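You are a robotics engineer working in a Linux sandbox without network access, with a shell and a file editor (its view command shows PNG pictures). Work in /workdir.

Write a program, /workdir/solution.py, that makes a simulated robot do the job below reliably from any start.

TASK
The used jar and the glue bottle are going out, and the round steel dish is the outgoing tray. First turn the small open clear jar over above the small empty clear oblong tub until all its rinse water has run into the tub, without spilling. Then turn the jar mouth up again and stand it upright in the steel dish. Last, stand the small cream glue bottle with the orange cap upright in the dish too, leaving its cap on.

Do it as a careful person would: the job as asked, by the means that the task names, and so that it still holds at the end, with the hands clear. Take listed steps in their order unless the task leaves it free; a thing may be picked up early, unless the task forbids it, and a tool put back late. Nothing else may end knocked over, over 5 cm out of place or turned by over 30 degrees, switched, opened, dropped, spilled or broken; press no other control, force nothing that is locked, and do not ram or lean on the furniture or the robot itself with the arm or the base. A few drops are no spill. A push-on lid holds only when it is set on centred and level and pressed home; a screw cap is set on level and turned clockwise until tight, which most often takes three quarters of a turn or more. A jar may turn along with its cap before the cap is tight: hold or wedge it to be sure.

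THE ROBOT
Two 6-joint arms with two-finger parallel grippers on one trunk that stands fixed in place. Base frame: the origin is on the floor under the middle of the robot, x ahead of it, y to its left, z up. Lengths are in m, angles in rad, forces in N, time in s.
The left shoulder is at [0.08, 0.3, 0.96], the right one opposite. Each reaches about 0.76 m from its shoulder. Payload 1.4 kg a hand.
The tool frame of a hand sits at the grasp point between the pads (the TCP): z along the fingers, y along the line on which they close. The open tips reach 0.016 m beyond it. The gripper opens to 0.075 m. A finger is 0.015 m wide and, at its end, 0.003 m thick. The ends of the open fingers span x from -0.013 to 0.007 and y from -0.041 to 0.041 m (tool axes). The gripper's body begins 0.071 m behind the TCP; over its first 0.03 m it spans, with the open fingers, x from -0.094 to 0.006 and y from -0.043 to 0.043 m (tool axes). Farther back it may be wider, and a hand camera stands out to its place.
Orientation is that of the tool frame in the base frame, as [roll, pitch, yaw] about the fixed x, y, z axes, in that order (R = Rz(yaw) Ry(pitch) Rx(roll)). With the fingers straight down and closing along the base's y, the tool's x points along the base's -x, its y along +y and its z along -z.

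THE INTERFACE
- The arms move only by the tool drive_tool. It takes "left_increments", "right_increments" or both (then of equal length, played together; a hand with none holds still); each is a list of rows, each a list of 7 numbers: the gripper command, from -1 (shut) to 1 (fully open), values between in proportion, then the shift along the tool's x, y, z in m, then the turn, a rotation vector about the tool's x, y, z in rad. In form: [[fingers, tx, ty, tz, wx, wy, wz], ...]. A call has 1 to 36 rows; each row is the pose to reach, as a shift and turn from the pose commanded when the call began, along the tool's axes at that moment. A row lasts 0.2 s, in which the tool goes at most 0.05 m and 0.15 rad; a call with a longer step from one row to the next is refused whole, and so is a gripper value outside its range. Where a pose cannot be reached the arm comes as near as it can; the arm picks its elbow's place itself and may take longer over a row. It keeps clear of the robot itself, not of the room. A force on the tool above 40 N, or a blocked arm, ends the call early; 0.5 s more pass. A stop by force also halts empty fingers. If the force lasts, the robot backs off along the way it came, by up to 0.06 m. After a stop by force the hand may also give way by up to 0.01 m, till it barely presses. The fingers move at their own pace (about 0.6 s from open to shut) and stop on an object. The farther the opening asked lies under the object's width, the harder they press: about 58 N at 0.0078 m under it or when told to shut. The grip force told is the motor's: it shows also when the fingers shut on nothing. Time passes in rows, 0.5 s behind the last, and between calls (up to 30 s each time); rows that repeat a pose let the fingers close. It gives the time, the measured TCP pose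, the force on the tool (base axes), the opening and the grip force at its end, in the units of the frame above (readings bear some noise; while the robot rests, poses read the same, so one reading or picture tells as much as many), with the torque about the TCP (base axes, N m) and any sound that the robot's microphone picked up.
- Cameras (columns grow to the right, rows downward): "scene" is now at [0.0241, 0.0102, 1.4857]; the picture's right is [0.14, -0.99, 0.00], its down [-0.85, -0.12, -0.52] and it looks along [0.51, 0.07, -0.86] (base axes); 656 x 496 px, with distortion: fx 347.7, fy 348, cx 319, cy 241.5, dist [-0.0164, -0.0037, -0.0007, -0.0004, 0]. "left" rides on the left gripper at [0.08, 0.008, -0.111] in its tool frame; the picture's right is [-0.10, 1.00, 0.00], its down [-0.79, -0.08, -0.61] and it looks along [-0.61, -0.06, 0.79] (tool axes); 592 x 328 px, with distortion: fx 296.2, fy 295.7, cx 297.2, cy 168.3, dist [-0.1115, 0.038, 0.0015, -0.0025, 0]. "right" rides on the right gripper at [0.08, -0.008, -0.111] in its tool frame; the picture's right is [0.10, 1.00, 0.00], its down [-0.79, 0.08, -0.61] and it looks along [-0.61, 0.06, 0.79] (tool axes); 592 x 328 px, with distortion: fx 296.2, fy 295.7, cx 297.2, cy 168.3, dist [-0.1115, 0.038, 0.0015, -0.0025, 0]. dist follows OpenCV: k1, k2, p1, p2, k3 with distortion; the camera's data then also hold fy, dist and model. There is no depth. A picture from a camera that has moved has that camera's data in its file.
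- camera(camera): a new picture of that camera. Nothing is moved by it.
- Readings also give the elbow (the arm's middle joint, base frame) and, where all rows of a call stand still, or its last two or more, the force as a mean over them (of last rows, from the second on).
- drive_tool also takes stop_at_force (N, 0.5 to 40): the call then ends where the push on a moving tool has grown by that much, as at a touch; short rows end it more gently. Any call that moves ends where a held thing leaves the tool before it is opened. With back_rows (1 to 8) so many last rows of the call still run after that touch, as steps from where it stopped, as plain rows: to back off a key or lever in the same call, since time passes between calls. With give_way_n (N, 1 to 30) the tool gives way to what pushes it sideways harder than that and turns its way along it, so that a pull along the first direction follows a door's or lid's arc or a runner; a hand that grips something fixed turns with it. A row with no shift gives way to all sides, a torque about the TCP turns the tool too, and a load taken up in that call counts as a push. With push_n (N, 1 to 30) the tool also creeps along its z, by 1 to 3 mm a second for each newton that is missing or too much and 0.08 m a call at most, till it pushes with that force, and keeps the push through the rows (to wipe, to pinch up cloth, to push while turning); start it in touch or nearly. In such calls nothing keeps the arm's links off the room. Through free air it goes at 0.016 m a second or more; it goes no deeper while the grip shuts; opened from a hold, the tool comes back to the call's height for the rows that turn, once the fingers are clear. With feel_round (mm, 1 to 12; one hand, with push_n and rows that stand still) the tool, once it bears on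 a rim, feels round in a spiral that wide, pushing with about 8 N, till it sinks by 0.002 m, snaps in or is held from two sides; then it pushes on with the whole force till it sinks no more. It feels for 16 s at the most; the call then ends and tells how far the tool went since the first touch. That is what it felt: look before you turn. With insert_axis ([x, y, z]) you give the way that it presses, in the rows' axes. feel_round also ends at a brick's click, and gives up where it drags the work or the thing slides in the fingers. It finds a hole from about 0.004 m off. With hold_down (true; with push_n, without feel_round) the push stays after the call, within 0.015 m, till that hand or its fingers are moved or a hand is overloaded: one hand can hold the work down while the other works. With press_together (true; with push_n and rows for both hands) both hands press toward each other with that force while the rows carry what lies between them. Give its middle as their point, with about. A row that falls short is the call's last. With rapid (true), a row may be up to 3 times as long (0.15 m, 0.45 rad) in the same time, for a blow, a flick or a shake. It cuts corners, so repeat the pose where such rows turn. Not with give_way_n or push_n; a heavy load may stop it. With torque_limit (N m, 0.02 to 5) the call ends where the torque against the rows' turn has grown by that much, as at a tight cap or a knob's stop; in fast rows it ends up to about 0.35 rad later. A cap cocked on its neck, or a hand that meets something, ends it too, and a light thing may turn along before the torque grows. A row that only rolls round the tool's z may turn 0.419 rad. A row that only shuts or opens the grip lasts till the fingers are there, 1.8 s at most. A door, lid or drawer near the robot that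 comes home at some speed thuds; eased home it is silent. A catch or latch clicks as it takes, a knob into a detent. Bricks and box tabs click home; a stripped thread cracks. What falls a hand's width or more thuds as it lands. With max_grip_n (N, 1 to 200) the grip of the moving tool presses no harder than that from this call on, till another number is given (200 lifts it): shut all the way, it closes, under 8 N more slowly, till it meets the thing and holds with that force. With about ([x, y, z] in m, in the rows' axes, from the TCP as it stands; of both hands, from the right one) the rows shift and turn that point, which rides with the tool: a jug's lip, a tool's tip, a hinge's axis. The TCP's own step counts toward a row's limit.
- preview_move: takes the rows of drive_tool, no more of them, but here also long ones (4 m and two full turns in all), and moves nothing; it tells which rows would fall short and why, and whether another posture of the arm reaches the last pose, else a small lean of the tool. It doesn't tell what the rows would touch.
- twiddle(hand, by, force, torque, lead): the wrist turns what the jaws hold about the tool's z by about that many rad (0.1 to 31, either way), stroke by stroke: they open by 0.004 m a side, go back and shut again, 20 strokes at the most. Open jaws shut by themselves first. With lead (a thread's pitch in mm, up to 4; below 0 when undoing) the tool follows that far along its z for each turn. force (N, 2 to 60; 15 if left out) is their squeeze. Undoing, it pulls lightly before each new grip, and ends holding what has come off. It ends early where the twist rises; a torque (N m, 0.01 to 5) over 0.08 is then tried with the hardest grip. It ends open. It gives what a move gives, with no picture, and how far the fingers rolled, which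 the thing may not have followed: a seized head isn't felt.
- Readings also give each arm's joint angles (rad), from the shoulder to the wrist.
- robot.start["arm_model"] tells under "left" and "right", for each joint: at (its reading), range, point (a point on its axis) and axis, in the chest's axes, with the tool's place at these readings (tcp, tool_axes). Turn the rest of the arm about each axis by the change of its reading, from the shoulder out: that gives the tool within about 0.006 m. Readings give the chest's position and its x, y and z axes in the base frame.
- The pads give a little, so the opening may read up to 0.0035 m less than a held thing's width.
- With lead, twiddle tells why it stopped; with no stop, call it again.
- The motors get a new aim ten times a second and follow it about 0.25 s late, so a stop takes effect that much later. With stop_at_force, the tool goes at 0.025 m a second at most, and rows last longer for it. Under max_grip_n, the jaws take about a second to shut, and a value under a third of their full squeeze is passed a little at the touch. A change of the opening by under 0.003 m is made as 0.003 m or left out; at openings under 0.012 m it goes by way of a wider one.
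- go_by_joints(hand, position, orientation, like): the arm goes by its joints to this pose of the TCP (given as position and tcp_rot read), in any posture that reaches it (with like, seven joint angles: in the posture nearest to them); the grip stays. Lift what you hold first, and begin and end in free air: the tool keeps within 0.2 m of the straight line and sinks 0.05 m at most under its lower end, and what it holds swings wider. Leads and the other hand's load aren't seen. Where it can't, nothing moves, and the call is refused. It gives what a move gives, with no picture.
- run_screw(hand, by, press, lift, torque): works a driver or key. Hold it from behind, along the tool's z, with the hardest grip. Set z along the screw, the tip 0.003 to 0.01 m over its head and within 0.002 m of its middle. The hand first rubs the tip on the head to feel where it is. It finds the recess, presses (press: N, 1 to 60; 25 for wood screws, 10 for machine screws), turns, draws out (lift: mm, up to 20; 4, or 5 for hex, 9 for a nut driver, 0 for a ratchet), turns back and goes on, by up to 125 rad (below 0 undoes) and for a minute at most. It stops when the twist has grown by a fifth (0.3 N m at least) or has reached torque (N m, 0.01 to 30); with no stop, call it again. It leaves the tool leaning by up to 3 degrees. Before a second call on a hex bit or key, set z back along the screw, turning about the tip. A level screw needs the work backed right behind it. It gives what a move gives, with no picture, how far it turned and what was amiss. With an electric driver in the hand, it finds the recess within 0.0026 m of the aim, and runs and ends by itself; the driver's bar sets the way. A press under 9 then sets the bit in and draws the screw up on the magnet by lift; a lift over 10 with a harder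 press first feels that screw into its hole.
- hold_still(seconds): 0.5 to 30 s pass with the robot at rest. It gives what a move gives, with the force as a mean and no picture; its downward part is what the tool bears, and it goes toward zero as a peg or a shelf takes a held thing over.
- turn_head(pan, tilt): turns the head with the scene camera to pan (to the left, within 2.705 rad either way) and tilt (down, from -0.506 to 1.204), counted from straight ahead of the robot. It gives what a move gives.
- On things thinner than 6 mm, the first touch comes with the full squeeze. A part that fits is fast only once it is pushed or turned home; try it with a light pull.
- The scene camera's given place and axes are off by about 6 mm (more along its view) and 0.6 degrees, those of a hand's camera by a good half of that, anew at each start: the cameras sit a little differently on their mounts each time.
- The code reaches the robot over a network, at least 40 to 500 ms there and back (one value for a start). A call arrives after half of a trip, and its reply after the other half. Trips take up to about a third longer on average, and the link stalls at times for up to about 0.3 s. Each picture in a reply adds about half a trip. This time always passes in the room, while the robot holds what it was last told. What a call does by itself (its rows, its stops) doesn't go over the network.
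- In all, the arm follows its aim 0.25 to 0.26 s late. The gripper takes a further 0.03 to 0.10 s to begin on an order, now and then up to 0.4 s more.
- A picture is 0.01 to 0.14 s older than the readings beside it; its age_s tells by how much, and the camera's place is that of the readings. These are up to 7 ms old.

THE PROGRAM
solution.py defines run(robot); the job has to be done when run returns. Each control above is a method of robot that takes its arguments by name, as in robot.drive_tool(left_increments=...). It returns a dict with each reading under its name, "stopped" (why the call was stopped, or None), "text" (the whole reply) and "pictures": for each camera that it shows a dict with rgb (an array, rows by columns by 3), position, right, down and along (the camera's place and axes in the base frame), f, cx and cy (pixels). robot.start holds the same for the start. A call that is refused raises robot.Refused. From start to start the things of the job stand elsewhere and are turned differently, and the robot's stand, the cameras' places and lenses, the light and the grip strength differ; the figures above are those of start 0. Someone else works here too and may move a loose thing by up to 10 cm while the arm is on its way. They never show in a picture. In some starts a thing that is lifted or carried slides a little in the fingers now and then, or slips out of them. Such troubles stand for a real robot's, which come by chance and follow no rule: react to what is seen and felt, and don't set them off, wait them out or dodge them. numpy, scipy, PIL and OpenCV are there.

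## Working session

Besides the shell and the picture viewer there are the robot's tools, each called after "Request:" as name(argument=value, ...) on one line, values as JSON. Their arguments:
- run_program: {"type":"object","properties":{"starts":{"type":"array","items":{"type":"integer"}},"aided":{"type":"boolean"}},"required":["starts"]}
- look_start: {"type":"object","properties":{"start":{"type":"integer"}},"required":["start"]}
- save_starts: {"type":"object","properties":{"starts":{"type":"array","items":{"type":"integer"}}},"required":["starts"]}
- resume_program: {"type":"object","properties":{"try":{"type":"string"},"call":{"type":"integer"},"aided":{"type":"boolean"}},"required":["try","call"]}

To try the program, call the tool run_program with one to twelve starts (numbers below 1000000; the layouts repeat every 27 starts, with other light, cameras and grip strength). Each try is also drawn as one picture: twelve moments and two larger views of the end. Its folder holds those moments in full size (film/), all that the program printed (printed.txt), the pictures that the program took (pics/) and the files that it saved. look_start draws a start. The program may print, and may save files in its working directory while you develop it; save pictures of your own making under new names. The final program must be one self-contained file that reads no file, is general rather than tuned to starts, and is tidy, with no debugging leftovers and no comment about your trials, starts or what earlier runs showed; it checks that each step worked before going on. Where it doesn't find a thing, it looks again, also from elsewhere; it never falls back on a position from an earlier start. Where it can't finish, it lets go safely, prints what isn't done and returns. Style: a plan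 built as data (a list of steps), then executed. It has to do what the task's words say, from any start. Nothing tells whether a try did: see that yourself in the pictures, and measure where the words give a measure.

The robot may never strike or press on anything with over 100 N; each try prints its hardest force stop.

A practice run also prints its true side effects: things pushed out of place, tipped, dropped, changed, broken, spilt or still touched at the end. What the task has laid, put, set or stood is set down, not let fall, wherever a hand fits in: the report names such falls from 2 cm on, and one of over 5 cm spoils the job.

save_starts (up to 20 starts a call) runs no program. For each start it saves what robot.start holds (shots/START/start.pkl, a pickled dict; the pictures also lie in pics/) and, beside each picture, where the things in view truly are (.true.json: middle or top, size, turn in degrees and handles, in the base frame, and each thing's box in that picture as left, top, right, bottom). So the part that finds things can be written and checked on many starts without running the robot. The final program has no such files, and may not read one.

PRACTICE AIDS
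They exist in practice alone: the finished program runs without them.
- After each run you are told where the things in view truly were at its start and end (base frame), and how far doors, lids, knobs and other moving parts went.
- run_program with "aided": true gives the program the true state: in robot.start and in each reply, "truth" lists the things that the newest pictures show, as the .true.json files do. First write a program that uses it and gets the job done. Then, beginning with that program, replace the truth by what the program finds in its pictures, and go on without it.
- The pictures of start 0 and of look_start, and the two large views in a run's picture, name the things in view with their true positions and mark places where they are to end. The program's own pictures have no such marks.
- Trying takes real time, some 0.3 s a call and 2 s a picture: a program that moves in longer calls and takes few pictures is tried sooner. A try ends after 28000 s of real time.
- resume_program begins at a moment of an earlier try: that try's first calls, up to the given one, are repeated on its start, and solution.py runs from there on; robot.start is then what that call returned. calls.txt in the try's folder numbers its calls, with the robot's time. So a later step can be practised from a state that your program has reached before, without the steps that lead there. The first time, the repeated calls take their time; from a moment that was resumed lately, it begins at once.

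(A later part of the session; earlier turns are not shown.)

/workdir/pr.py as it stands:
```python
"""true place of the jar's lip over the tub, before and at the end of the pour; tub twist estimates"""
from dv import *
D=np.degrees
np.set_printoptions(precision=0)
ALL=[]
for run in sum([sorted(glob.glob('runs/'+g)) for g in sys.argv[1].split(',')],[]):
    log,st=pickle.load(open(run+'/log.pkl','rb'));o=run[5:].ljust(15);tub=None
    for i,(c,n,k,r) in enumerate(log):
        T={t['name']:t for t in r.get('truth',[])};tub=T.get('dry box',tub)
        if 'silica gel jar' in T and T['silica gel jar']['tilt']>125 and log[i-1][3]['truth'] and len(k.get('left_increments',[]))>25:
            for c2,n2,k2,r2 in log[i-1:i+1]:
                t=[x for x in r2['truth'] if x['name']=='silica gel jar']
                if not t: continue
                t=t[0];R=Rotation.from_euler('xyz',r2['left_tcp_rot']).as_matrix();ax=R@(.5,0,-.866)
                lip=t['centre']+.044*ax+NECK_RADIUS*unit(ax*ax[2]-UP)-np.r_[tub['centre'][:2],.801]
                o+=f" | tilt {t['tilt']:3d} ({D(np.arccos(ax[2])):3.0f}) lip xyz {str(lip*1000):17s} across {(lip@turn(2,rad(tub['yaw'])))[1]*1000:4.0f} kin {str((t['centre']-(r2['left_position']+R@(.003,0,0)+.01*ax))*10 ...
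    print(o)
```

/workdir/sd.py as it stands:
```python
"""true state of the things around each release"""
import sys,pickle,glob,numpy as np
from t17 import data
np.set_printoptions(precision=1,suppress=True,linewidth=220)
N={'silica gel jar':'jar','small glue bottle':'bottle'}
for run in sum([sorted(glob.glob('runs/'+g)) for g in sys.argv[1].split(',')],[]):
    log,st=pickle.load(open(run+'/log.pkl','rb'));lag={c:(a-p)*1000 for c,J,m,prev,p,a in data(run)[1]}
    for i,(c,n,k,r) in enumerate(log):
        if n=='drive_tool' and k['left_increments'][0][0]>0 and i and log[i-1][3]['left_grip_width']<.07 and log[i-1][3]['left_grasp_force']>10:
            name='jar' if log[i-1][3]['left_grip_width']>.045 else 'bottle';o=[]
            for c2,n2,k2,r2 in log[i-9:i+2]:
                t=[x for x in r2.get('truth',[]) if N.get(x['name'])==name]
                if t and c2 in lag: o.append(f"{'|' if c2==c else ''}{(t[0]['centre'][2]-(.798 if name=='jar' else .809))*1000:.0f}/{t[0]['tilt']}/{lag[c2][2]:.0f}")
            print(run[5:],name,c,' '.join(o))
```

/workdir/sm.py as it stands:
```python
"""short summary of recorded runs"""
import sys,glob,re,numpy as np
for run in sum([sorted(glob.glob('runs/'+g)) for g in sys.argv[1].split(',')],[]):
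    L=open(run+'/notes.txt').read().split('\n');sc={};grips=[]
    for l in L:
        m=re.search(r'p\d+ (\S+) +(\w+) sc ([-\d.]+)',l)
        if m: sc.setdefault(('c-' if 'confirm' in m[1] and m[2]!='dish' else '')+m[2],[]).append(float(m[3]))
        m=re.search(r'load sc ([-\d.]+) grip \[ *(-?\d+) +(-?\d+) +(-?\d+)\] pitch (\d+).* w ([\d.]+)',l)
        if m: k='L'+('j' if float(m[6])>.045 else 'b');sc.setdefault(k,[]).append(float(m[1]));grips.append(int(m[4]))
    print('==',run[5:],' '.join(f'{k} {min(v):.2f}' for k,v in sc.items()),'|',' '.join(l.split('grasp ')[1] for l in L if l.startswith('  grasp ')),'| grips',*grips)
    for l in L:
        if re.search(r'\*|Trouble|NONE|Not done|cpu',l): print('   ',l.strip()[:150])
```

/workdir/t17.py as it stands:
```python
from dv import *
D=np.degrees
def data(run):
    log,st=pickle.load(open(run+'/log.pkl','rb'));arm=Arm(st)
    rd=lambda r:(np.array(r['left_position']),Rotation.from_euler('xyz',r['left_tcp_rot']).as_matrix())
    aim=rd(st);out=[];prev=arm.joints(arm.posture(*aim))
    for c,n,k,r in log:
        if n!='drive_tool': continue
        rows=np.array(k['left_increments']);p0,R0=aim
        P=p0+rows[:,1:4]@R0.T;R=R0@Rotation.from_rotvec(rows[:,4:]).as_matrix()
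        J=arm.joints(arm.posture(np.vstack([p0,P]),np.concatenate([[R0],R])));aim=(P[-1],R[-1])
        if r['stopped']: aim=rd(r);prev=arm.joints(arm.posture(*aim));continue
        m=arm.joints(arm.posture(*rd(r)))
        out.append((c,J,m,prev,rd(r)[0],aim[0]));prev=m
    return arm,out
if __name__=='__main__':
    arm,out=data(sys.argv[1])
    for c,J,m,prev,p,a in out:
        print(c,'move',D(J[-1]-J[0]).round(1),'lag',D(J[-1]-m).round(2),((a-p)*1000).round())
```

Request:
run_program(starts=[1,3,5,8,12,13,17,21], aided=true)

```text
start 1: the program ran to its end; ended at 149 s after 103 calls; force stops 0; side effects: none; picture: runs/015_start1/film.png
truly, at the start (base frame, m): silica gel jar middle [0.483, 0.181, 0.784], turned 65.0 degrees; dry box middle [0.622, 0.012, 0.77], turned -7.0 degrees; nut dish top [0.433, 0.0, 0.754], turned -179.0 degrees; small glue bottle middle [0.378, 0.168, 0.795], turned -96.0 degrees; glue bottle cap middle [0.378, 0.168, 0.842], turned -96.0 degrees; grey note card middle [0.435, -0.235, 0.841], its own corners [[0.369, -0.212, 0.746], [0.493, -0.2, 0.744], [0.5, -0.253, 0.937], [0.376, -0.264, 0.938]], 30% lying open; duct tape roll middle [0.45, -0.278, 0.824], turned 0.0 degrees; parts leaflet middle [0.493, -0.203, 0.849], its own corners [[0.361, -0.185, 0.744], [0.561, -0.293, 0.744], [0.565, -0.294, 0.954], [0.361, -0.175, 0.954]], 6% lying open; bubble mailer middle [0.493, -0.158, 0.894], its own corners [[0.394, -0.165, 0.744], [0.592, -0.165, 0.744], [0.592, -0.165, 1.044], [0.394, -0.165, 1.044]], 3% lying open; clear tool box middle [0.498, -0.232, 0.805], turned -90.0 degrees; rear blue lid flap middle [0.494, -0.125, 0.83], turned to 258.0 degrees (shut 0.0, open 258.0); near blue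 lid flap middle [0.502, -0.363, 0.841], turned to 222.0 degrees (shut 0.0, open 222.0); white gauge strip middle [0.468, -0.397, 0.741], its own corners [[0.432, -0.425, 0.74], [0.513, -0.389, 0.74], [0.504, -0.369, 0.74], [0.423, -0.405, 0.74]], 100% lying open; steel parts dish middle [0.433, 0.0, 0.761], turned -179.0 degrees; fuse case middle [0.605, -0.244, 0.774], turned -90.0 degrees; nozzle pack middle [0.678, 0.178, 0.749], turned -8.0 degrees
truly, at the end (base frame, m): silica gel jar middle [0.427, -0.023, 0.798], turned 60.0 degrees; dry box middle [0.622, 0.012, 0.77], turned -7.0 degrees; nut dish top [0.433, 0.0, 0.754], turned -179.0 degrees; small glue bottle middle [0.44, 0.031, 0.809], turned 91.0 degrees; grey note card middle [0.435, -0.235, 0.841], its own corners [[0.369, -0.212, 0.746], [0.493, -0.2, 0.745], [0.5, -0.253, 0.937], [0.376, -0.264, 0.938]], 30% lying open; duct tape roll middle [0.45, -0.278, 0.824], turned 0.0 degrees; parts leaflet middle [0.493, -0.203, 0.849], its own corners [[0.361, -0.185, 0.744], [0.561, -0.293, 0.744], [0.565, -0.294, 0.954], [0.361, -0.175, 0.954]], 6% lying open; bubble mailer middle [0.493, -0.158, 0.894], its own corners [[0.394, -0.165, 0.744], [0.592, -0.165, 0.744], [0.592, -0.165, 1.044], [0.394, -0.165, 1.044]], 3% lying open; clear tool box middle [0.498, -0.232, 0.805], turned -90.0 degrees; rear blue lid flap middle [0.494, -0.125, 0.83], turned to 258.0 degrees (shut 0.0, open 258.0); near blue lid flap middle [0.502, -0.363, 0.841], turned to 222.0 degrees (shut 0.0, open 222.0); white gauge strip middle [0.468, -0.397, 0.741], its own corners [[0.432, -0.425, 0.74], [0.513, -0.389, 0.74], [0.504, -0.369, 0.74], [0.423, -0.405, 0.74]], 100% lying open; glue bottle cap middle [0.44, 0.031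, 0.856], turned 91.0 degrees; steel parts dish middle [0.433, 0.0, 0.761], turned -179.0 degrees; nozzle pack middle [0.678, 0.178, 0.749], turned -8.0 degrees; big laptop escape key middle [0.554, -0.499, 0.76], slid to -0.0 (shut 0.0, open 0.002)
truly, parts that move: rear blue lid flap turns from 0 (shut) to 258 (open) degrees: 258 at the start, 258 to 258 on the way, 258 at the end; near blue lid flap turns from 0 (shut) to 222 (open) degrees: 222 at the start, 222 to 222 on the way, 222 at the end; small printer start button slides from 0 (shut) to 2 (open) mm: -0 at the start, -0 to -0 on the way, -0 at the end; small printer arm slides from 6 (shut) to -130 (open) mm: -0 at the start, -0 to -0 on the way, -0 at the end; small printer head slides from -90 (shut) to 20 (open) mm: 0 at the start, 0 to 0 on the way, 0 at the end; big laptop escape key slides from 0 (shut) to 2 (open) mm: -0 at the start, -0 to -0 on the way, -0 at the end; big laptop s key slides from 0 (shut) to 2 (open) mm: -0 at the start, -0 to -0 on the way, -0 at the end

start 3: the program ran to its end; ended at 163 s after 103 calls; force stops 0; side effects: none; picture: runs/015_start3/film.png
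truly, at the start (base frame, m): silica gel jar middle [0.521, 0.186, 0.784], turned 64.0 degrees; dry box middle [0.627, -0.008, 0.77], turned -104.0 degrees; nut dish top [0.392, 0.003, 0.754], turned -71.0 degrees; small glue bottle middle [0.419, 0.156, 0.795], turned 111.0 degrees; grey note card middle [0.434, -0.287, 0.841], its own corners [[0.368, -0.265, 0.746], [0.492, -0.253, 0.744], [0.499, -0.303, 0.938], [0.375, -0.314, 0.939]], 29% lying open; glue bottle cap middle [0.419, 0.156, 0.842], turned 111.0 degrees; duct tape roll middle [0.45, -0.328, 0.824], turned 0.0 degrees; parts leaflet middle [0.493, -0.253, 0.849], its own corners [[0.361, -0.235, 0.744], [0.561, -0.343, 0.744], [0.564, -0.344, 0.954], [0.361, -0.225, 0.954]], 5% lying open; bubble mailer middle [0.493, -0.208, 0.894], its own corners [[0.394, -0.215, 0.744], [0.592, -0.215, 0.744], [0.592, -0.215, 1.044], [0.394, -0.215, 1.044]], 3% lying open; clear tool box middle [0.498, -0.282, 0.805], turned -90.0 degrees; near blue lid flap middle [0.502, -0.413, 0.841], turned to 222.0 degrees (shut 0.0, open 222.0); rear blue lid flap middle [0.494, -0.175, 0.83], turned to 258.0 degrees (shut 0.0, open 258.0); white gauge strip middle [0.468, -0.447, 0.741], its own corners [[0.432, -0.475, 0.74], [0.513, -0.439, 0.74], [0.504, -0.419, 0.74], [0.423, -0.455, 0.74]], 100% lying open; steel parts dish middle [0.392, 0.003, 0.761], turned -71.0 degrees; nozzle pack middle [0.678, 0.128, 0.749], turned -8.0 degrees; big laptop s key middle [0.504, -0.6, 0.76], slid to -0.0 (shut 0.0, open 0.002)
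truly, at the end (base frame, m): silica gel jar middle [0.383, -0.019, 0.798], turned 35.0 degrees; dry box middle [0.627, -0.008, 0.77], turned -104.0 degrees; nut dish top [0.392, 0.003, 0.754], turned -71.0 degrees; small glue bottle middle [0.407, 0.034, 0.809], turned 107.0 degrees; grey note card middle [0.434, -0.287, 0.841], its own corners [[0.368, -0.265, 0.746], [0.492, -0.253, 0.744], [0.499, -0.303, 0.938], [0.375, -0.314, 0.939]], 29% lying open; duct tape roll middle [0.45, -0.328, 0.824], turned 0.0 degrees; parts leaflet middle [0.493, -0.253, 0.849], its own corners [[0.361, -0.235, 0.744], [0.561, -0.343, 0.744], [0.564, -0.344, 0.954], [0.361, -0.225, 0.954]], 5% lying open; bubble mailer middle [0.493, -0.208, 0.894], its own corners [[0.394, -0.215, 0.744], [0.592, -0.215, 0.744], [0.592, -0.215, 1.044], [0.394, -0.215, 1.044]], 3% lying open; clear tool box middle [0.498, -0.282, 0.805], turned -90.0 degrees; near blue lid flap middle [0.502, -0.413, 0.841], turned to 222.0 degrees (shut 0.0, open 222.0); rear blue lid flap middle [0.494, -0.175, 0.83], turned to 258.0 degrees (shut 0.0, open 258.0); white gauge strip middle [0.468, -0.447, 0.741], its own corners [[0.432, -0.475, 0.74], [0.513, -0.439, 0.74], [0.504, -0.419, 0.74], [0.423, -0.455, 0.74]], 100% lying open; glue bottle cap middle [0.407, 0.034, 0.856], turned 107.0 degrees; steel parts dish middle [0.392, 0.003, 0.761], turned -71.0 degrees; big laptop s key middle [0.504, -0.6, 0.76], slid to -0.0 (shut 0.0, open 0.002); nozzle pack middle [0.678, 0.128, 0.749], turned -8.0 degrees
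truly, parts that move: near blue lid flap turns from 0 (shut) to 222 (open) degrees: 222 at the start, 222 to 222 on the way, 222 at the end; rear blue lid flap turns from 0 (shut) to 258 (open) degrees: 258 at the start, 258 to 258 on the way, 258 at the end; big laptop s key slides from 0 (shut) to 2 (open) mm: -0 at the start, -0 to -0 on the way, -0 at the end; small printer start button slides from 0 (shut) to 2 (open) mm: -0 at the start, -0 to -0 on the way, -0 at the end; small printer arm slides from 6 (shut) to -130 (open) mm: -0 at the start, -0 to -0 on the way, -0 at the end; small printer head slides from -90 (shut) to 20 (open) mm: 0 at the start, 0 to 0 on the way, 0 at the end

start 5: the program ran to its end; ended at 265 s after 156 calls; force stops 0; side effects: none; picture: runs/015_start5/film.png
truly, at the start (base frame, m): silica gel jar middle [0.436, 0.235, 0.784], turned -38.0 degrees; dry box middle [0.603, 0.055, 0.77], turned 143.0 degrees; nut dish top [0.396, 0.021, 0.754], turned 160.0 degrees; small glue bottle middle [0.359, 0.154, 0.795], turned 138.0 degrees; grey note card middle [0.434, -0.223, 0.836], its own corners [[0.368, -0.184, 0.746], [0.493, -0.178, 0.745], [0.499, -0.257, 0.928], [0.374, -0.264, 0.929]], 44% lying open; glue bottle cap middle [0.359, 0.154, 0.842], turned 138.0 degrees; duct tape roll middle [0.45, -0.278, 0.824], turned 0.0 degrees; parts leaflet middle [0.493, -0.203, 0.849], its own corners [[0.362, -0.184, 0.744], [0.561, -0.293, 0.744], [0.565, -0.293, 0.954], [0.361, -0.175, 0.954]], 6% lying open; bubble mailer middle [0.493, -0.158, 0.894], its own corners [[0.394, -0.165, 0.744], [0.592, -0.165, 0.744], [0.592, -0.165, 1.044], [0.394, -0.165, 1.044]], 3% lying open; clear tool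 box middle [0.498, -0.232, 0.805], turned -90.0 degrees; near blue lid flap middle [0.502, -0.363, 0.841], turned to 222.0 degrees (shut 0.0, open 222.0); rear blue lid flap middle [0.494, -0.125, 0.83], turned to 258.0 degrees (shut 0.0, open 258.0); white gauge strip middle [0.468, -0.397, 0.741], its own corners [[0.432, -0.425, 0.74], [0.513, -0.389, 0.74], [0.504, -0.369, 0.74], [0.423, -0.405, 0.74]], 100% lying open; steel parts dish middle [0.396, 0.021, 0.761], turned 160.0 degrees; nozzle pack middle [0.678, 0.178, 0.749], turned -8.0 degrees; big laptop escape key middle [0.554, -0.499, 0.76], slid to -0.0 (shut 0.0, open 0.002)
truly, at the end (base frame, m): silica gel jar middle [0.387, 0.001, 0.798], turned -73.0 degrees; dry box middle [0.603, 0.055, 0.77], turned 143.0 degrees; nut dish top [0.396, 0.021, 0.754], turned 160.0 degrees; small glue bottle middle [0.424, 0.047, 0.809], turned 92.0 degrees; grey note card middle [0.434, -0.222, 0.835], its own corners [[0.368, -0.181, 0.746], [0.493, -0.176, 0.745], [0.499, -0.257, 0.927], [0.374, -0.263, 0.928]], 45% lying open; duct tape roll middle [0.45, -0.278, 0.824], turned 0.0 degrees; parts leaflet middle [0.493, -0.2, 0.849], its own corners [[0.362, -0.176, 0.744], [0.561, -0.293, 0.744], [0.56, -0.293, 0.954], [0.362, -0.166, 0.954]], 5% lying open; bubble mailer middle [0.493, -0.158, 0.894], its own corners [[0.394, -0.165, 0.744], [0.592, -0.165, 0.744], [0.592, -0.165, 1.044], [0.394, -0.165, 1.044]], 3% lying open; clear tool box middle [0.498, -0.232, 0.805], turned -90.0 degrees; near blue lid flap middle [0.502, -0.363, 0.841], turned to 222.0 degrees (shut 0.0, open 222.0); rear blue lid flap middle [0.494, -0.125, 0.83], turned to 258.0 degrees (shut 0.0, open 258.0); white gauge strip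 middle [0.468, -0.397, 0.741], its own corners [[0.432, -0.425, 0.74], [0.513, -0.389, 0.74], [0.504, -0.369, 0.74], [0.423, -0.405, 0.74]], 100% lying open; glue bottle cap middle [0.424, 0.047, 0.856], turned 92.0 degrees; steel parts dish middle [0.396, 0.021, 0.761], turned 160.0 degrees; nozzle pack middle [0.678, 0.178, 0.749], turned -8.0 degrees; big laptop escape key middle [0.554, -0.499, 0.76], slid to -0.0 (shut 0.0, open 0.002)
truly, parts that move: near blue lid flap turns from 0 (shut) to 222 (open) degrees: 222 at the start, 222 to 222 on the way, 222 at the end; rear blue lid flap turns from 0 (shut) to 258 (open) degrees: 258 at the start, 258 to 258 on the way, 258 at the end; big laptop escape key slides from 0 (shut) to 2 (open) mm: -0 at the start, -0 to -0 on the way, -0 at the end; small printer start button slides from 0 (shut) to 2 (open) mm: -0 at the start, -0 to -0 on the way, -0 at the end; small printer arm slides from 6 (shut) to -130 (open) mm: -0 at the start, -0 to -0 on the way, -0 at the end; small printer head slides from -90 (shut) to 20 (open) mm: 0 at the start, 0 to 0 on the way, 0 at the end; big laptop s key slides from 0 (shut) to 2 (open) mm: -0 at the start, -0 to -0 on the way, -0 at the end

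start 8: the program ran to its end; ended at 122 s after 62 calls; force stops 0; side effects: none; picture: runs/015_start8/film.png
truly, at the start (base frame, m): silica gel jar middle [0.488, 0.161, 0.784], turned -174.0 degrees; dry box middle [0.568, -0.068, 0.77], turned -112.0 degrees; nut dish top [0.365, -0.068, 0.754], turned 119.0 degrees; small glue bottle middle [0.429, 0.087, 0.795], turned -27.0 degrees; grey note card middle [0.383, -0.285, 0.84], its own corners [[0.317, -0.261, 0.746], [0.441, -0.248, 0.745], [0.448, -0.303, 0.936], [0.324, -0.315, 0.938]], 31% lying open; duct tape roll middle [0.4, -0.328, 0.824], turned 0.0 degrees; parts leaflet middle [0.443, -0.253, 0.849], its own corners [[0.311, -0.235, 0.744], [0.511, -0.343, 0.744], [0.515, -0.344, 0.954], [0.311, -0.225, 0.954]], 5% lying open; bubble mailer middle [0.443, -0.208, 0.894], its own corners [[0.344, -0.215, 0.744], [0.542, -0.215, 0.744], [0.542, -0.215, 1.044], [0.344, -0.215, 1.044]], 3% lying open; clear tool box middle [0.448, -0.282, 0.805], turned -90.0 degrees; near blue lid flap middle [0.452, -0.413, 0.841], turned to 222.0 degrees (shut 0.0, open 222.0); rear blue lid flap middle [0.444, -0.175, 0.83], turned to 258.0 degrees (shut 0.0, open 258.0); glue bottle cap middle [0.429, 0.087, 0.842], turned -27.0 degrees; white gauge strip middle [0.418, -0.447, 0.741], its own corners [[0.382, -0.475, 0.74], [0.463, -0.439, 0.74], [0.454, -0.419, 0.74], [0.373, -0.455, 0.74]], 100% lying open; steel parts dish middle [0.365, -0.068, 0.761], turned 119.0 degrees; nozzle pack middle [0.628, 0.128, 0.749], turned -8.0 degrees; big laptop escape key middle [0.504, -0.549, 0.76], slid to -0.0 (shut 0.0, open 0.002)
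truly, at the end (base frame, m): silica gel jar middle [0.489, 0.161, 0.784], turned -174.0 degrees; dry box middle [0.568, -0.068, 0.77], turned -112.0 degrees; nut dish top [0.365, -0.068, 0.754], turned 119.0 degrees; small glue bottle middle [0.429, 0.087, 0.795], turned -27.0 degrees; grey note card middle [0.383, -0.285, 0.84], its own corners [[0.317, -0.261, 0.746], [0.441, -0.248, 0.745], [0.448, -0.303, 0.936], [0.324, -0.315, 0.938]], 31% lying open; duct tape roll middle [0.4, -0.328, 0.824], turned 0.0 degrees; parts leaflet middle [0.443, -0.253, 0.849], its own corners [[0.311, -0.235, 0.744], [0.511, -0.343, 0.744], [0.515, -0.344, 0.954], [0.311, -0.225, 0.954]], 6% lying open; bubble mailer middle [0.443, -0.208, 0.894], its own corners [[0.344, -0.215, 0.744], [0.542, -0.215, 0.744], [0.542, -0.215, 1.044], [0.344, -0.215, 1.044]], 3% lying open; clear tool box middle [0.448, -0.282, 0.805], turned -90.0 degrees; near blue lid flap middle [0.452, -0.413, 0.841], turned to 222.0 degrees (shut 0.0, open 222.0); rear blue lid flap middle [0.444, -0.175, 0.83], turned to 258.0 degrees (shut 0.0, open 258.0); white gauge strip middle [0.418, -0.447, 0.741], its own corners [[0.382, -0.475, 0.74], [0.463, -0.439, 0.74], [0.454, -0.419, 0.74], [0.373, -0.455, 0.74]], 100% lying open; glue bottle cap middle [0.429, 0.087, 0.842], turned -27.0 degrees; steel parts dish middle [0.365, -0.068, 0.761], turned 119.0 degrees; big laptop escape key middle [0.504, -0.549, 0.76], slid to -0.0 (shut 0.0, open 0.002); nozzle pack middle [0.628, 0.128, 0.749], turned -8.0 degrees
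truly, parts that move: near blue lid flap turns from 0 (shut) to 222 (open) degrees: 222 at the start, 222 to 222 on the way, 222 at the end; rear blue lid flap turns from 0 (shut) to 258 (open) degrees: 258 at the start, 258 to 258 on the way, 258 at the end; big laptop escape key slides from 0 (shut) to 2 (open) mm: -0 at the start, -0 to -0 on the way, -0 at the end; small printer start button slides from 0 (shut) to 2 (open) mm: -0 at the start, -0 to -0 on the way, -0 at the end; small printer arm slides from 6 (shut) to -130 (open) mm: -0 at the start, -0 to -0 on the way, -0 at the end; small printer head slides from -90 (shut) to 20 (open) mm: 0 at the start, 0 to 0 on the way, 0 at the end

start 12: the program ran to its end; ended at 158 s after 100 calls; force stops 0; side effects: none; picture: runs/015_start12/film.png
truly, at the start (base frame, m): silica gel jar middle [0.553, 0.192, 0.784], turned 81.0 degrees; dry box middle [0.558, -0.005, 0.77], turned -88.0 degrees; nut dish top [0.374, 0.099, 0.754], turned 169.0 degrees; small glue bottle middle [0.37, 0.216, 0.795], turned -180.0 degrees; glue bottle cap middle [0.37, 0.216, 0.842], turned -180.0 degrees; grey note card middle [0.436, -0.234, 0.84], its own corners [[0.37, -0.21, 0.746], [0.494, -0.197, 0.744], [0.501, -0.253, 0.936], [0.377, -0.265, 0.938]], 32% lying open; duct tape roll middle [0.45, -0.278, 0.824], turned 0.0 degrees; parts leaflet middle [0.493, -0.203, 0.849], its own corners [[0.361, -0.185, 0.744], [0.561, -0.293, 0.744], [0.564, -0.294, 0.954], [0.361, -0.175, 0.954]], 5% lying open; bubble mailer middle [0.493, -0.158, 0.894], its own corners [[0.394, -0.165, 0.744], [0.592, -0.165, 0.744], [0.592, -0.165, 1.044], [0.394, -0.165, 1.044]], 3% lying open; clear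 tool box middle [0.498, -0.232, 0.805], turned -90.0 degrees; rear blue lid flap middle [0.494, -0.125, 0.83], turned to 258.0 degrees (shut 0.0, open 258.0); near blue lid flap middle [0.502, -0.363, 0.841], turned to 222.0 degrees (shut 0.0, open 222.0); steel parts dish middle [0.374, 0.099, 0.761], turned 169.0 degrees; white gauge strip middle [0.468, -0.397, 0.741], its own corners [[0.432, -0.425, 0.74], [0.513, -0.389, 0.74], [0.504, -0.369, 0.74], [0.423, -0.405, 0.74]], 100% lying open; nozzle pack middle [0.678, 0.178, 0.749], turned -8.0 degrees; big laptop escape key middle [0.554, -0.499, 0.76], slid to -0.0 (shut 0.0, open 0.002)
truly, at the end (base frame, m): silica gel jar middle [0.391, 0.123, 0.798], turned -134.0 degrees; dry box middle [0.558, -0.005, 0.77], turned -88.0 degrees; nut dish top [0.374, 0.099, 0.754], turned 169.0 degrees; small glue bottle middle [0.359, 0.067, 0.809], turned -30.0 degrees; grey note card middle [0.436, -0.234, 0.84], its own corners [[0.37, -0.21, 0.746], [0.494, -0.197, 0.744], [0.501, -0.253, 0.936], [0.377, -0.265, 0.938]], 32% lying open; duct tape roll middle [0.45, -0.278, 0.824], turned 0.0 degrees; parts leaflet middle [0.493, -0.203, 0.849], its own corners [[0.361, -0.185, 0.744], [0.561, -0.293, 0.744], [0.564, -0.294, 0.954], [0.361, -0.175, 0.954]], 5% lying open; bubble mailer middle [0.493, -0.158, 0.894], its own corners [[0.394, -0.165, 0.744], [0.592, -0.165, 0.744], [0.592, -0.165, 1.044], [0.394, -0.165, 1.044]], 3% lying open; clear tool box middle [0.498, -0.232, 0.805], turned -90.0 degrees; rear blue lid flap middle [0.494, -0.125, 0.83], turned to 258.0 degrees (shut 0.0, open 258.0); near blue lid flap middle [0.502, -0.363, 0.841], turned to 222.0 degrees (shut 0.0, open 222.0); glue bottle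 cap middle [0.359, 0.067, 0.856], turned -30.0 degrees; white gauge strip middle [0.468, -0.397, 0.741], its own corners [[0.432, -0.425, 0.74], [0.513, -0.389, 0.74], [0.504, -0.369, 0.74], [0.423, -0.405, 0.74]], 100% lying open; steel parts dish middle [0.374, 0.099, 0.761], turned 169.0 degrees; nozzle pack middle [0.678, 0.178, 0.749], turned -8.0 degrees; big laptop escape key middle [0.554, -0.499, 0.76], slid to -0.0 (shut 0.0, open 0.002)
truly, parts that move: rear blue lid flap turns from 0 (shut) to 258 (open) degrees: 258 at the start, 258 to 258 on the way, 258 at the end; near blue lid flap turns from 0 (shut) to 222 (open) degrees: 222 at the start, 222 to 222 on the way, 222 at the end; big laptop escape key slides from 0 (shut) to 2 (open) mm: -0 at the start, -0 to -0 on the way, -0 at the end; small printer start button slides from 0 (shut) to 2 (open) mm: -0 at the start, -0 to -0 on the way, -0 at the end; small printer arm slides from 6 (shut) to -130 (open) mm: -0 at the start, -0 to -0 on the way, -0 at the end; small printer head slides from -90 (shut) to 20 (open) mm: 0 at the start, 0 to 0 on the way, 0 at the end

start 13: the program ran to its end; ended at 165 s after 116 calls; force stops 0; side effects: none; picture: runs/015_start13/film.png
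truly, at the start (base frame, m): silica gel jar middle [0.589, 0.139, 0.784], turned -13.0 degrees; dry box middle [0.667, -0.037, 0.77], turned 142.0 degrees; nut dish top [0.482, 0.001, 0.754], turned 180.0 degrees; small glue bottle middle [0.413, 0.165, 0.795], turned -131.0 degrees; glue bottle cap middle [0.413, 0.165, 0.842], turned -131.0 degrees; grey note card middle [0.483, -0.288, 0.842], its own corners [[0.418, -0.267, 0.745], [0.542, -0.257, 0.744], [0.547, -0.303, 0.939], [0.423, -0.313, 0.94]], 27% lying open; duct tape roll middle [0.5, -0.328, 0.824], turned 0.0 degrees; parts leaflet middle [0.543, -0.253, 0.849], its own corners [[0.411, -0.235, 0.744], [0.611, -0.343, 0.744], [0.614, -0.344, 0.954], [0.411, -0.225, 0.954]], 5% lying open; bubble mailer middle [0.543, -0.208, 0.894], its own corners [[0.444, -0.215, 0.744], [0.642, -0.215, 0.744], [0.642, -0.215, 1.044], [0.444, -0.215, 1.044]], 3% lying open; clear tool box middle [0.548, -0.282, 0.805], turned -90.0 degrees; near blue lid flap middle [0.552, -0.413, 0.841], turned to 222.0 degrees (shut 0.0, open 222.0); rear blue lid flap middle [0.544, -0.175, 0.83], turned to 258.0 degrees (shut 0.0, open 258.0); steel parts dish middle [0.482, 0.001, 0.761], turned 180.0 degrees; nozzle pack middle [0.728, 0.128, 0.749], turned -8.0 degrees; big laptop s key middle [0.554, -0.6, 0.76], slid to -0.0 (shut 0.0, open 0.002); big laptop space key middle [0.519, -0.668, 0.76], slid to -0.0 (shut 0.0, open 0.002)
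truly, at the end (base frame, m): silica gel jar middle [0.477, -0.022, 0.798], turned -27.0 degrees; dry box middle [0.667, -0.037, 0.77], turned 142.0 degrees; nut dish top [0.482, 0.001, 0.754], turned 180.0 degrees; small glue bottle middle [0.493, 0.037, 0.809], turned -143.0 degrees; grey note card middle [0.483, -0.288, 0.842], its own corners [[0.418, -0.267, 0.745], [0.542, -0.257, 0.744], [0.547, -0.303, 0.939], [0.423, -0.313, 0.94]], 27% lying open; duct tape roll middle [0.5, -0.328, 0.824], turned 0.0 degrees; parts leaflet middle [0.543, -0.253, 0.849], its own corners [[0.411, -0.235, 0.744], [0.611, -0.343, 0.744], [0.614, -0.344, 0.954], [0.411, -0.225, 0.954]], 5% lying open; bubble mailer middle [0.543, -0.208, 0.894], its own corners [[0.444, -0.215, 0.744], [0.642, -0.215, 0.744], [0.642, -0.215, 1.044], [0.444, -0.215, 1.044]], 3% lying open; clear tool box middle [0.548, -0.282, 0.805], turned -90.0 degrees; near blue lid flap middle [0.552, -0.413, 0.841], turned to 222.0 degrees (shut 0.0, open 222.0); rear blue lid flap middle [0.544, -0.175, 0.83], turned to 258.0 degrees (shut 0.0, open 258.0); glue bottle cap middle [0.493, 0.037, 0.856], turned -143.0 degrees; steel parts dish middle [0.482, 0.001, 0.761], turned 180.0 degrees; big laptop s key middle [0.554, -0.6, 0.76], slid to -0.0 (shut 0.0, open 0.002); nozzle pack middle [0.728, 0.128, 0.749], turned -8.0 degrees; big laptop space key middle [0.519, -0.668, 0.76], slid to -0.0 (shut 0.0, open 0.002)
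truly, parts that move: near blue lid flap turns from 0 (shut) to 222 (open) degrees: 222 at the start, 222 to 222 on the way, 222 at the end; rear blue lid flap turns from 0 (shut) to 258 (open) degrees: 258 at the start, 258 to 258 on the way, 258 at the end; big laptop s key slides from 0 (shut) to 2 (open) mm: -0 at the start, -0 to -0 on the way, -0 at the end; big laptop space key slides from 0 (shut) to 2 (open) mm: -0 at the start, -0 to -0 on the way, -0 at the end; small printer start button slides from 0 (shut) to 2 (open) mm: -0 at the start, -0 to -0 on the way, -0 at the end; small printer arm slides from 6 (shut) to -130 (open) mm: -0 at the start, -0 to -0 on the way, -0 at the end; small printer head slides from -90 (shut) to 20 (open) mm: 0 at the start, 0 to 0 on the way, 0 at the end

start 17: the program ran to its end; ended at 43 s after 32 calls; force stops 5, the hardest at 40 N; side effects: bead jar is still touched; picture: runs/015_start17/film.png
truly, at the start (base frame, m): silica gel jar middle [0.578, 0.135, 0.784], turned -78.0 degrees; dry box middle [0.615, -0.046, 0.77], turned -11.0 degrees; nut dish top [0.391, -0.057, 0.754], turned -10.0 degrees; small glue bottle middle [0.36, 0.124, 0.795], turned -163.0 degrees; grey note card middle [0.433, -0.286, 0.841], its own corners [[0.367, -0.264, 0.746], [0.492, -0.252, 0.744], [0.498, -0.303, 0.937], [0.374, -0.314, 0.939]], 29% lying open; duct tape roll middle [0.45, -0.328, 0.824], turned 0.0 degrees; glue bottle cap middle [0.36, 0.124, 0.842], turned -163.0 degrees; parts leaflet middle [0.493, -0.253, 0.849], its own corners [[0.361, -0.235, 0.744], [0.561, -0.343, 0.744], [0.564, -0.344, 0.954], [0.361, -0.225, 0.954]], 5% lying open; bubble mailer middle [0.493,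 -0.208, 0.894], its own corners [[0.394, -0.215, 0.744], [0.592, -0.215, 0.744], [0.592, -0.215, 1.044], [0.394, -0.215, 1.044]], 3% lying open; clear tool box middle [0.498, -0.282, 0.805], turned -90.0 degrees; near blue lid flap middle [0.502, -0.413, 0.841], turned to 222.0 degrees (shut 0.0, open 222.0); rear blue lid flap middle [0.494, -0.175, 0.83], turned to 258.0 degrees (shut 0.0, open 258.0); white gauge strip middle [0.468, -0.447, 0.741], its own corners [[0.432, -0.475, 0.74], [0.513, -0.439, 0.74], [0.504, -0.419, 0.74], [0.423, -0.455, 0.74]], 100% lying open; steel parts dish middle [0.391, -0.057, 0.761], turned -10.0 degrees; nozzle pack middle [0.678, 0.128, 0.749], turned -8.0 degrees; big laptop escape key middle [0.554, -0.549, 0.76], slid to -0.0 (shut 0.0, open 0.002)
truly, at the end (base frame, m): silica gel jar middle [0.596, -0.008, 0.813], turned -86.0 degrees; dry box middle [0.62, 0.002, 0.77], turned 3.0 degrees; nut dish top [0.391, -0.057, 0.754], turned -10.0 degrees; small glue bottle middle [0.36, 0.124, 0.795], turned -163.0 degrees; grey note card middle [0.433, -0.286, 0.841], its own corners [[0.367, -0.264, 0.746], [0.492, -0.252, 0.744], [0.498, -0.303, 0.937], [0.374, -0.314, 0.939]], 29% lying open; duct tape roll middle [0.45, -0.328, 0.824], turned 0.0 degrees; nozzle pack middle [0.678, 0.128, 0.749], turned -8.0 degrees; rear blue lid flap middle [0.494, -0.175, 0.83], turned to 258.0 degrees (shut 0.0, open 258.0); parts leaflet middle [0.493, -0.253, 0.849], its own corners [[0.361, -0.235, 0.744], [0.561, -0.343, 0.744], [0.564, -0.344, 0.954], [0.361, -0.225, 0.954]], 5% lying open; small printer start button middle [0.806, -0.005, 0.799], slid to -0.0 (shut 0.0, open 0.002); bubble mailer middle [0.493, -0.208,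 0.894], its own corners [[0.394, -0.215, 0.744], [0.592, -0.215, 0.744], [0.592, -0.215, 1.044], [0.394, -0.215, 1.044]], 3% lying open; clear tool box middle [0.498, -0.282, 0.805], turned -90.0 degrees; steel parts dish middle [0.391, -0.057, 0.761], turned -10.0 degrees; near blue lid flap middle [0.502, -0.413, 0.841], turned to 222.0 degrees (shut 0.0, open 222.0); white gauge strip middle [0.468, -0.447, 0.741], its own corners [[0.432, -0.475, 0.74], [0.513, -0.439, 0.74], [0.504, -0.419, 0.74], [0.423, -0.455, 0.74]], 100% lying open; glue bottle cap middle [0.36, 0.124, 0.842], turned -163.0 degrees
truly, parts that move: near blue lid flap turns from 0 (shut) to 222 (open) degrees: 222 at the start, 222 to 222 on the way, 222 at the end; rear blue lid flap turns from 0 (shut) to 258 (open) degrees: 258 at the start, 258 to 258 on the way, 258 at the end; big laptop escape key slides from 0 (shut) to 2 (open) mm: -0 at the start, -0 to -0 on the way, -0 at the end; small printer start button slides from 0 (shut) to 2 (open) mm: -0 at the start, -0 to -0 on the way, -0 at the end; small printer arm slides from 6 (shut) to -130 (open) mm: -0 at the start, -0 to -0 on the way, -0 at the end

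start 21: the program ran to its end; ended at 161 s after 95 calls; force stops 0; side effects: none; picture: runs/015_start21/film.png
truly, at the start (base frame, m): silica gel jar middle [0.521, 0.191, 0.784], turned -36.0 degrees; dry box middle [0.582, -0.018, 0.77], turned -64.0 degrees; nut dish top [0.354, -0.045, 0.754], turned 137.0 degrees; small glue bottle middle [0.365, 0.09, 0.795], turned -175.0 degrees; grey note card middle [0.382, -0.285, 0.84], its own corners [[0.316, -0.262, 0.746], [0.44, -0.249, 0.745], [0.447, -0.303, 0.937], [0.323, -0.315, 0.938]], 31% lying open; duct tape roll middle [0.4, -0.328, 0.824], turned 0.0 degrees; parts leaflet middle [0.443, -0.253, 0.849], its own corners [[0.311, -0.235, 0.744], [0.511, -0.343, 0.744], [0.514, -0.344, 0.954], [0.311, -0.225, 0.954]], 5% lying open; bubble mailer middle [0.443, -0.208, 0.894], its own corners [[0.344, -0.215, 0.744], [0.542, -0.215, 0.744], [0.542, -0.215, 1.044], [0.344, -0.215, 1.044]], 3% lying open; clear tool box middle [0.448, -0.282, 0.805], turned -90.0 degrees; near blue lid flap middle [0.452, -0.413, 0.841], turned to 222.0 degrees (shut 0.0, open 222.0); rear blue lid flap middle [0.444, -0.175, 0.83], turned to 258.0 degrees (shut 0.0, open 258.0); glue bottle cap middle [0.365, 0.09, 0.842], turned -175.0 degrees; white gauge strip middle [0.418, -0.447, 0.741], its own corners [[0.382, -0.475, 0.74], [0.463, -0.439, 0.74], [0.454, -0.419, 0.74], [0.373, -0.455, 0.74]], 100% lying open; steel parts dish middle [0.354, -0.045, 0.761], turned 137.0 degrees; nozzle pack middle [0.628, 0.128, 0.749], turned -8.0 degrees; big laptop escape key middle [0.504, -0.549, 0.76], slid to -0.0 (shut 0.0, open 0.002)
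truly, at the end (base frame, m): silica gel jar middle [0.328, -0.06, 0.798], turned -104.0 degrees; dry box middle [0.582, -0.018, 0.77], turned -64.0 degrees; nut dish top [0.354, -0.045, 0.754], turned 137.0 degrees; small glue bottle middle [0.383, -0.028, 0.809], turned -40.0 degrees; grey note card middle [0.382, -0.285, 0.84], its own corners [[0.316, -0.262, 0.746], [0.44, -0.249, 0.745], [0.447, -0.303, 0.937], [0.323, -0.315, 0.938]], 31% lying open; duct tape roll middle [0.4, -0.328, 0.824], turned 0.0 degrees; parts leaflet middle [0.443, -0.253, 0.849], its own corners [[0.311, -0.235, 0.744], [0.511, -0.343, 0.744], [0.515, -0.344, 0.954], [0.311, -0.225, 0.954]], 5% lying open; bubble mailer middle [0.443, -0.208, 0.894], its own corners [[0.344, -0.215, 0.744], [0.542, -0.215, 0.744], [0.542, -0.215, 1.044], [0.344, -0.215, 1.044]], 3% lying open; clear tool box middle [0.448, -0.282, 0.805], turned -90.0 degrees; near blue lid flap middle [0.452, -0.413, 0.841], turned to 222.0 degrees (shut 0.0, open 222.0); rear blue lid flap middle [0.444, -0.175, 0.83], turned to 258.0 degrees (shut 0.0, open 258.0); white gauge strip middle [0.418, -0.447, 0.741], its own corners [[0.382, -0.475, 0.74], [0.463, -0.439, 0.74], [0.454, -0.419, 0.74], [0.373, -0.455, 0.74]], 100% lying open; glue bottle cap middle [0.383, -0.028, 0.856], turned -40.0 degrees; steel parts dish middle [0.354, -0.045, 0.761], turned 137.0 degrees; big laptop escape key middle [0.504, -0.549, 0.76], slid to -0.0 (shut 0.0, open 0.002); nozzle pack middle [0.628, 0.128, 0.749], turned -8.0 degrees
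truly, parts that move: near blue lid flap turns from 0 (shut) to 222 (open) degrees: 222 at the start, 222 to 222 on the way, 222 at the end; rear blue lid flap turns from 0 (shut) to 258 (open) degrees: 258 at the start, 258 to 258 on the way, 258 at the end; big laptop escape key slides from 0 (shut) to 2 (open) mm: -0 at the start, -0 to -0 on the way, -0 at the end; small printer start button slides from 0 (shut) to 2 (open) mm: -0 at the start, -0 to -0 on the way, -0 at the end; small printer arm slides from 6 (shut) to -130 (open) mm: -0 at the start, -0 to -0 on the way, -0 at the end; small printer head slides from -90 (shut) to 20 (open) mm: 0 at the start, 0 to 0 on the way, 0 at the end; big laptop s key slides from 0 (shut) to 2 (open) mm: -0 at the start, -0 to -0 on the way, -0 at the end
```

```bash
cd /workdir && python3 sm.py '015*'; python3 sd.py '015*'; python3 pr.py '015*'
```

```text
== 015_start1 jar 0.35 Lj 0.26 tub 0.35 dish 0.30 c-jar 0.21 bottle 0.36 Lb 0.28 c-bottle 0.30 | jar 120 az 90 bottle 90 az -120 | grips 33 30 31 39 38 37 38 37 58 70 65 61 68 69 68
    cpu 19 calls 103 seats {'jar': [-4, -23], 'bottle': [11, 39]} true {'jar': [-6, -23], 'bottle': [7, 31]}
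== 015_start12 jar 0.36 Lj 0.25 tub 0.36 dish 0.29 c-jar 0.27 bottle 0.26 Lb 0.33 c-bottle 0.42 | jar 120 az 95 bottle 90 az 90 | grips 33 36 36 26 38 39 38 35 32 55 55 53 53 54 52 52
    cpu 19 calls 100 seats {'jar': [14, 26], 'bottle': [-21, -36]} true {'jar': [17, 24], 'bottle': [-15, -32]}
== 015_start13 jar 0.38 Lj 0.28 tub 0.31 dish 0.34 c-jar 0.23 bottle 0.39 Lb 0.43 c-bottle 0.50 | jar 120 az 100 jar 120 az 95 bottle 110 az 80 | grips 36 35 35 34 40 36 36 36 83 86 87 89 87 89
    * stopped 21 stopped in row 8 (left hand): the held thing left the tool; the commanded pose is now the measured one
    Trouble while trying to take the jar: the arm did not arrive (stopped in row 8 (left hand): the held thing left the tool; the commanded pose is now th
    cpu 20 calls 116 seats {'jar': [-7, -23], 'bottle': [13, 37]} true {'jar': [-5, -23], 'bottle': [11, 36]}
== 015_start17 jar 0.33 Lj 0.31 tub 0.35 | jar 120 az 95 | grips 35 35 35
    Trouble while trying to empty the jar into the tub: the arm did not arrive (it fell short)
    * moved tub [ 0.615 -0.046  0.77 ] -> [ 0.617 -0.034  0.781] tilt 20 call 25
    * stopped 25 stopped (left hand): the force on the tool passed its limit at 40 N (the readings are from after the stop); the commanded pose is now the
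    * moved tub [ 0.617 -0.034  0.781] -> [ 0.624 -0.025  0.77 ] tilt 0 call 26
    * stopped 26 stopped in row 2 (left hand): the force on the tool passed its limit at 40 N (the readings are from after the stop); the commanded pose i
    Trouble while trying to recover: the arm did not arrive (stopped in row 2 (left hand): the force on the tool passed its limit at 40 N (the readings ar
    Trouble while trying to empty the jar into the tub: no free way for the arm
    * moved tub [ 0.624 -0.025  0.77 ] -> [ 0.625 -0.016  0.77 ] tilt 0 call 28
    * stopped 28 stopped in row 5 (left hand): the force on the tool passed its limit at 40 N (the readings are from after the stop); the commanded pose i
    Trouble while trying to recover: the arm did not arrive (stopped in row 5 (left hand): the force on the tool passed its limit at 40 N (the readings ar
    Trouble while trying to empty the jar into the tub: no free way for the arm
    * moved tub [ 0.624 -0.016  0.77 ] -> [ 0.623 -0.007  0.77 ] tilt 0 call 30
    * stopped 30 stopped in row 4 (left hand): the force on the tool passed its limit at 40 N (the readings are from after the stop); the commanded pose i
    Trouble while trying to recover: the arm did not arrive (stopped in row 4 (left hand): the force on the tool passed its limit at 40 N (the readings ar
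    Trouble while trying to empty the jar into the tub: no free way for the arm
    * moved tub [ 0.623 -0.007  0.77 ] -> [0.62  0.002 0.77 ] tilt 0 call 32
    * stopped 32 stopped in row 3 (left hand): the force on the tool passed its limit at 40 N (the readings are from after the stop); the commanded pose i
    Trouble while trying to recover: the arm did not arrive (stopped in row 3 (left hand): the force on the tool passed its limit at 40 N (the readings ar
    Trouble while trying to let go safely: no free way for the arm
    Not done: empty the jar into the tub; stand the jar in the dish; take the glue bottle; stand the glue bottle in the dish; draw the hand back
    cpu 9 calls 32 seats {} true {'jar': [205, 49], 'bottle': [-31, 181]}
== 015_start21 jar 0.33 Lj 0.22 tub 0.34 dish 0.31 c-jar 0.23 bottle 0.41 Lb 0.34 c-bottle 0.39 | jar 120 az 90 bottle 90 az -105 | grips 35 34 37 33 48 44 46 46 57 57 63 63 56
    cpu 17 calls 95 seats {'jar': [-26, -16], 'bottle': [31, 17]} true {'jar': [-26, -15], 'bottle': [29, 17]}
== 015_start3 jar 0.36 Lj 0.26 tub 0.29 dish 0.32 c-jar 0.19 bottle 0.32 Lb 0.36 c-bottle 0.53 | jar 120 az 90 bottle 100 az 80 | grips 33 33 32 32 34 34 30 29 34 52 59 52 54 60 54
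    cpu 18 calls 103 seats {'jar': [-6, -21], 'bottle': [14, 36]} true {'jar': [-9, -22], 'bottle': [15, 31]}
== 015_start5 jar 0.37 Lj 0.30 tub 0.35 dish 0.30 c-jar 0.21 bottle 0.26 Lb 0.30 c-bottle 0.42 | jar 120 az 95 bottle 90 az 80 | grips 32 34 35 30 30 38 37 37 37 43 42 42 43 67 66 68 66 66 67 65 66 66 69 63 62 72 66 71
    Trouble while trying to stand the jar in the dish: the arm did not arrive (it fell short)
    Trouble while trying to stand the jar in the dish: the arm did not arrive (it fell short)
    Trouble while trying to stand the jar in the dish: the hand does not settle over the dish
    * moved jar [0.389 0.005 0.798] -> [0.387 0.001 0.798] tilt 0 call 109
    Trouble while trying to stand the glue bottle in the dish: the hand does not settle over the dish
    Trouble while trying to stand the glue bottle in the dish: the arm did not arrive (it fell short)
    Trouble while trying to recover: the arm did not arrive (it fell short)
    cpu 29 calls 156 seats {'jar': [-14, -14], 'bottle': [22, 29]} true {'jar': [-9, -20], 'bottle': [28, 26]}
== 015_start8 jar 0.35 Lj 0.28 tub 0.29 | jar 120 az 85 | grips 30 31 32 29 31
    Trouble while trying to empty the jar into the tub: no free way for the arm
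    Trouble while trying to empty the jar into the tub: no free way for the arm
    Trouble while trying to empty the jar into the tub: no free way for the arm
    Trouble while trying to empty the jar into the tub: no free way for the arm
    Not done: empty the jar into the tub; stand the jar in the dish; take the glue bottle; stand the glue bottle in the dish; draw the hand back
    cpu 18 calls 62 seats {} true {'jar': [124, 229], 'bottle': [64, 155]}
015_start1 jar 48 53/2/-6 48/2/-4 8/0/-2 9/1/-1 7/1/-2 3/1/-2 0/1/-3 1/2/-6 1/2/-2 |0/0/-2 0/0/11
015_start1 bottle 98 21/1/-4 18/1/-5 14/1/-4 10/1/-4 7/1/-4 4/1/-4 0/1/-5 0/1/-8 0/1/-2 |0/0/-2 0/0/8
015_start12 jar 55 57/6/-4 43/6/-2 44/6/-1 10/7/-4 2/7/-2 2/7/-5 2/7/-9 2/7/-12 2/7/-3 |0/0/-3 0/0/6
015_start12 bottle 95 55/5/-5 16/5/-4 11/6/-0 8/6/-1 8/5/-4 3/5/-2 1/5/-4 1/5/-7 1/5/-2 |0/1/-2 0/0/8
015_start13 bottle 23 -14/0/-9 -14/0/-6 -14/0/-6 -14/0/-3 -14/0/7 -14/0/9 -14/0/9 |-14/0/-0 -14/0/8
015_start13 jar 70 49/4/-5 12/5/-5 11/5/-5 8/5/-6 4/5/-5 2/5/-7 2/5/-10 2/5/-13 2/5/-6 |0/0/-6 0/0/9
015_start13 bottle 111 19/1/1 9/2/3 6/2/2 5/1/-0 4/1/-2 2/1/-3 0/1/-5 0/1/-8 0/1/-2 |0/0/-3 0/0/-5
015_start21 jar 49 101/8/-2 54/6/-4 14/6/-5 11/6/-5 7/6/-4 3/6/-4 2/6/-7 2/6/-10 2/6/-5 |0/0/-5 0/0/15
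015_start21 bottle 90 13/2/4 9/2/3 6/2/3 2/2/4 0/2/2 0/2/-1 0/2/-4 0/2/-8 0/2/-2 |0/0/1 0/0/18
015_start3 jar 51 7/2/10 7/2/6 7/1/3 7/1/0 6/1/-3 4/1/-5 0/1/-4 0/1/-7 0/1/-2 |0/0/-3 0/0/10
015_start3 bottle 98 15/2/-0 14/2/-3 13/2/-5 10/2/-5 6/2/-5 2/2/-5 0/2/-6 0/2/-9 0/2/-3 |0/0/-1 0/0/9
015_start5 jar 72 101/9/18 98/9/19 51/10/16 14/10/15 11/10/15 8/10/14 3/10/15 3/10/12 3/10/15 |0/0/16 0/0/29
015_start5 bottle 151 18/5/33 11/5/34 8/5/38 5/5/38 4/5/35 2/5/34 1/4/32 1/4/29 1/4/35 |0/1/34 0/0/35
015_start8 jar 60 2/0/-1 -1/0/-1 -4/0/-1 -7/0/-1 -11/0/-1 -14/0/-2 -14/0/-5 -14/1/-8 -14/1/-3 |-14/0/-3 -14/0/10
015_start1      | tilt  49 ( 48) lip xyz [  2.   3. 152.]  across    3 kin [-3.  7.  1.]     | tilt 141 (141) lip xyz [  0.   1. 143.]  across    1 kin [-10.   5.  11.] 
015_start12     | tilt  40 ( 40) lip xyz [ 30. -14. 135.]  across   29 kin [20.  5.  9.]     | tilt 133 (138) lip xyz [ 28. -13. 141.]  across   27 kin [ 19.  -1. -22.] 
015_start13     | tilt  61 ( 64) lip xyz [10. -4. 93.]     across   -4 kin [  8.  10. -10.]  | tilt 139 (143) lip xyz [ 13.   1. 148.]  across   -9 kin [5. 3. 1.]       
015_start17    
015_start21     | tilt  49 ( 49) lip xyz [  2.  11. 177.]  across    7 kin [-2. 11.  3.]     | tilt 142 (139) lip xyz [ -0.   8. 160.]  across    3 kin [-11.   7.  17.] 
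015_start3      | tilt  56 ( 56) lip xyz [  5.  -5. 163.]  across    6 kin [  2.   0. -12.]  | tilt 140 (141) lip xyz [ 21.  -8. 134.]  across   22 kin [ 6.  0. -4.]    
015_start5      | tilt  38 ( 41) lip xyz [ 10.  -2. 117.]  across   -4 kin [  3.  11. -22.]  | tilt 137 (138) lip xyz [ 38.  -6. 131.]  across  -18 kin [ 23.   2. -27.] 
015_start8     
```

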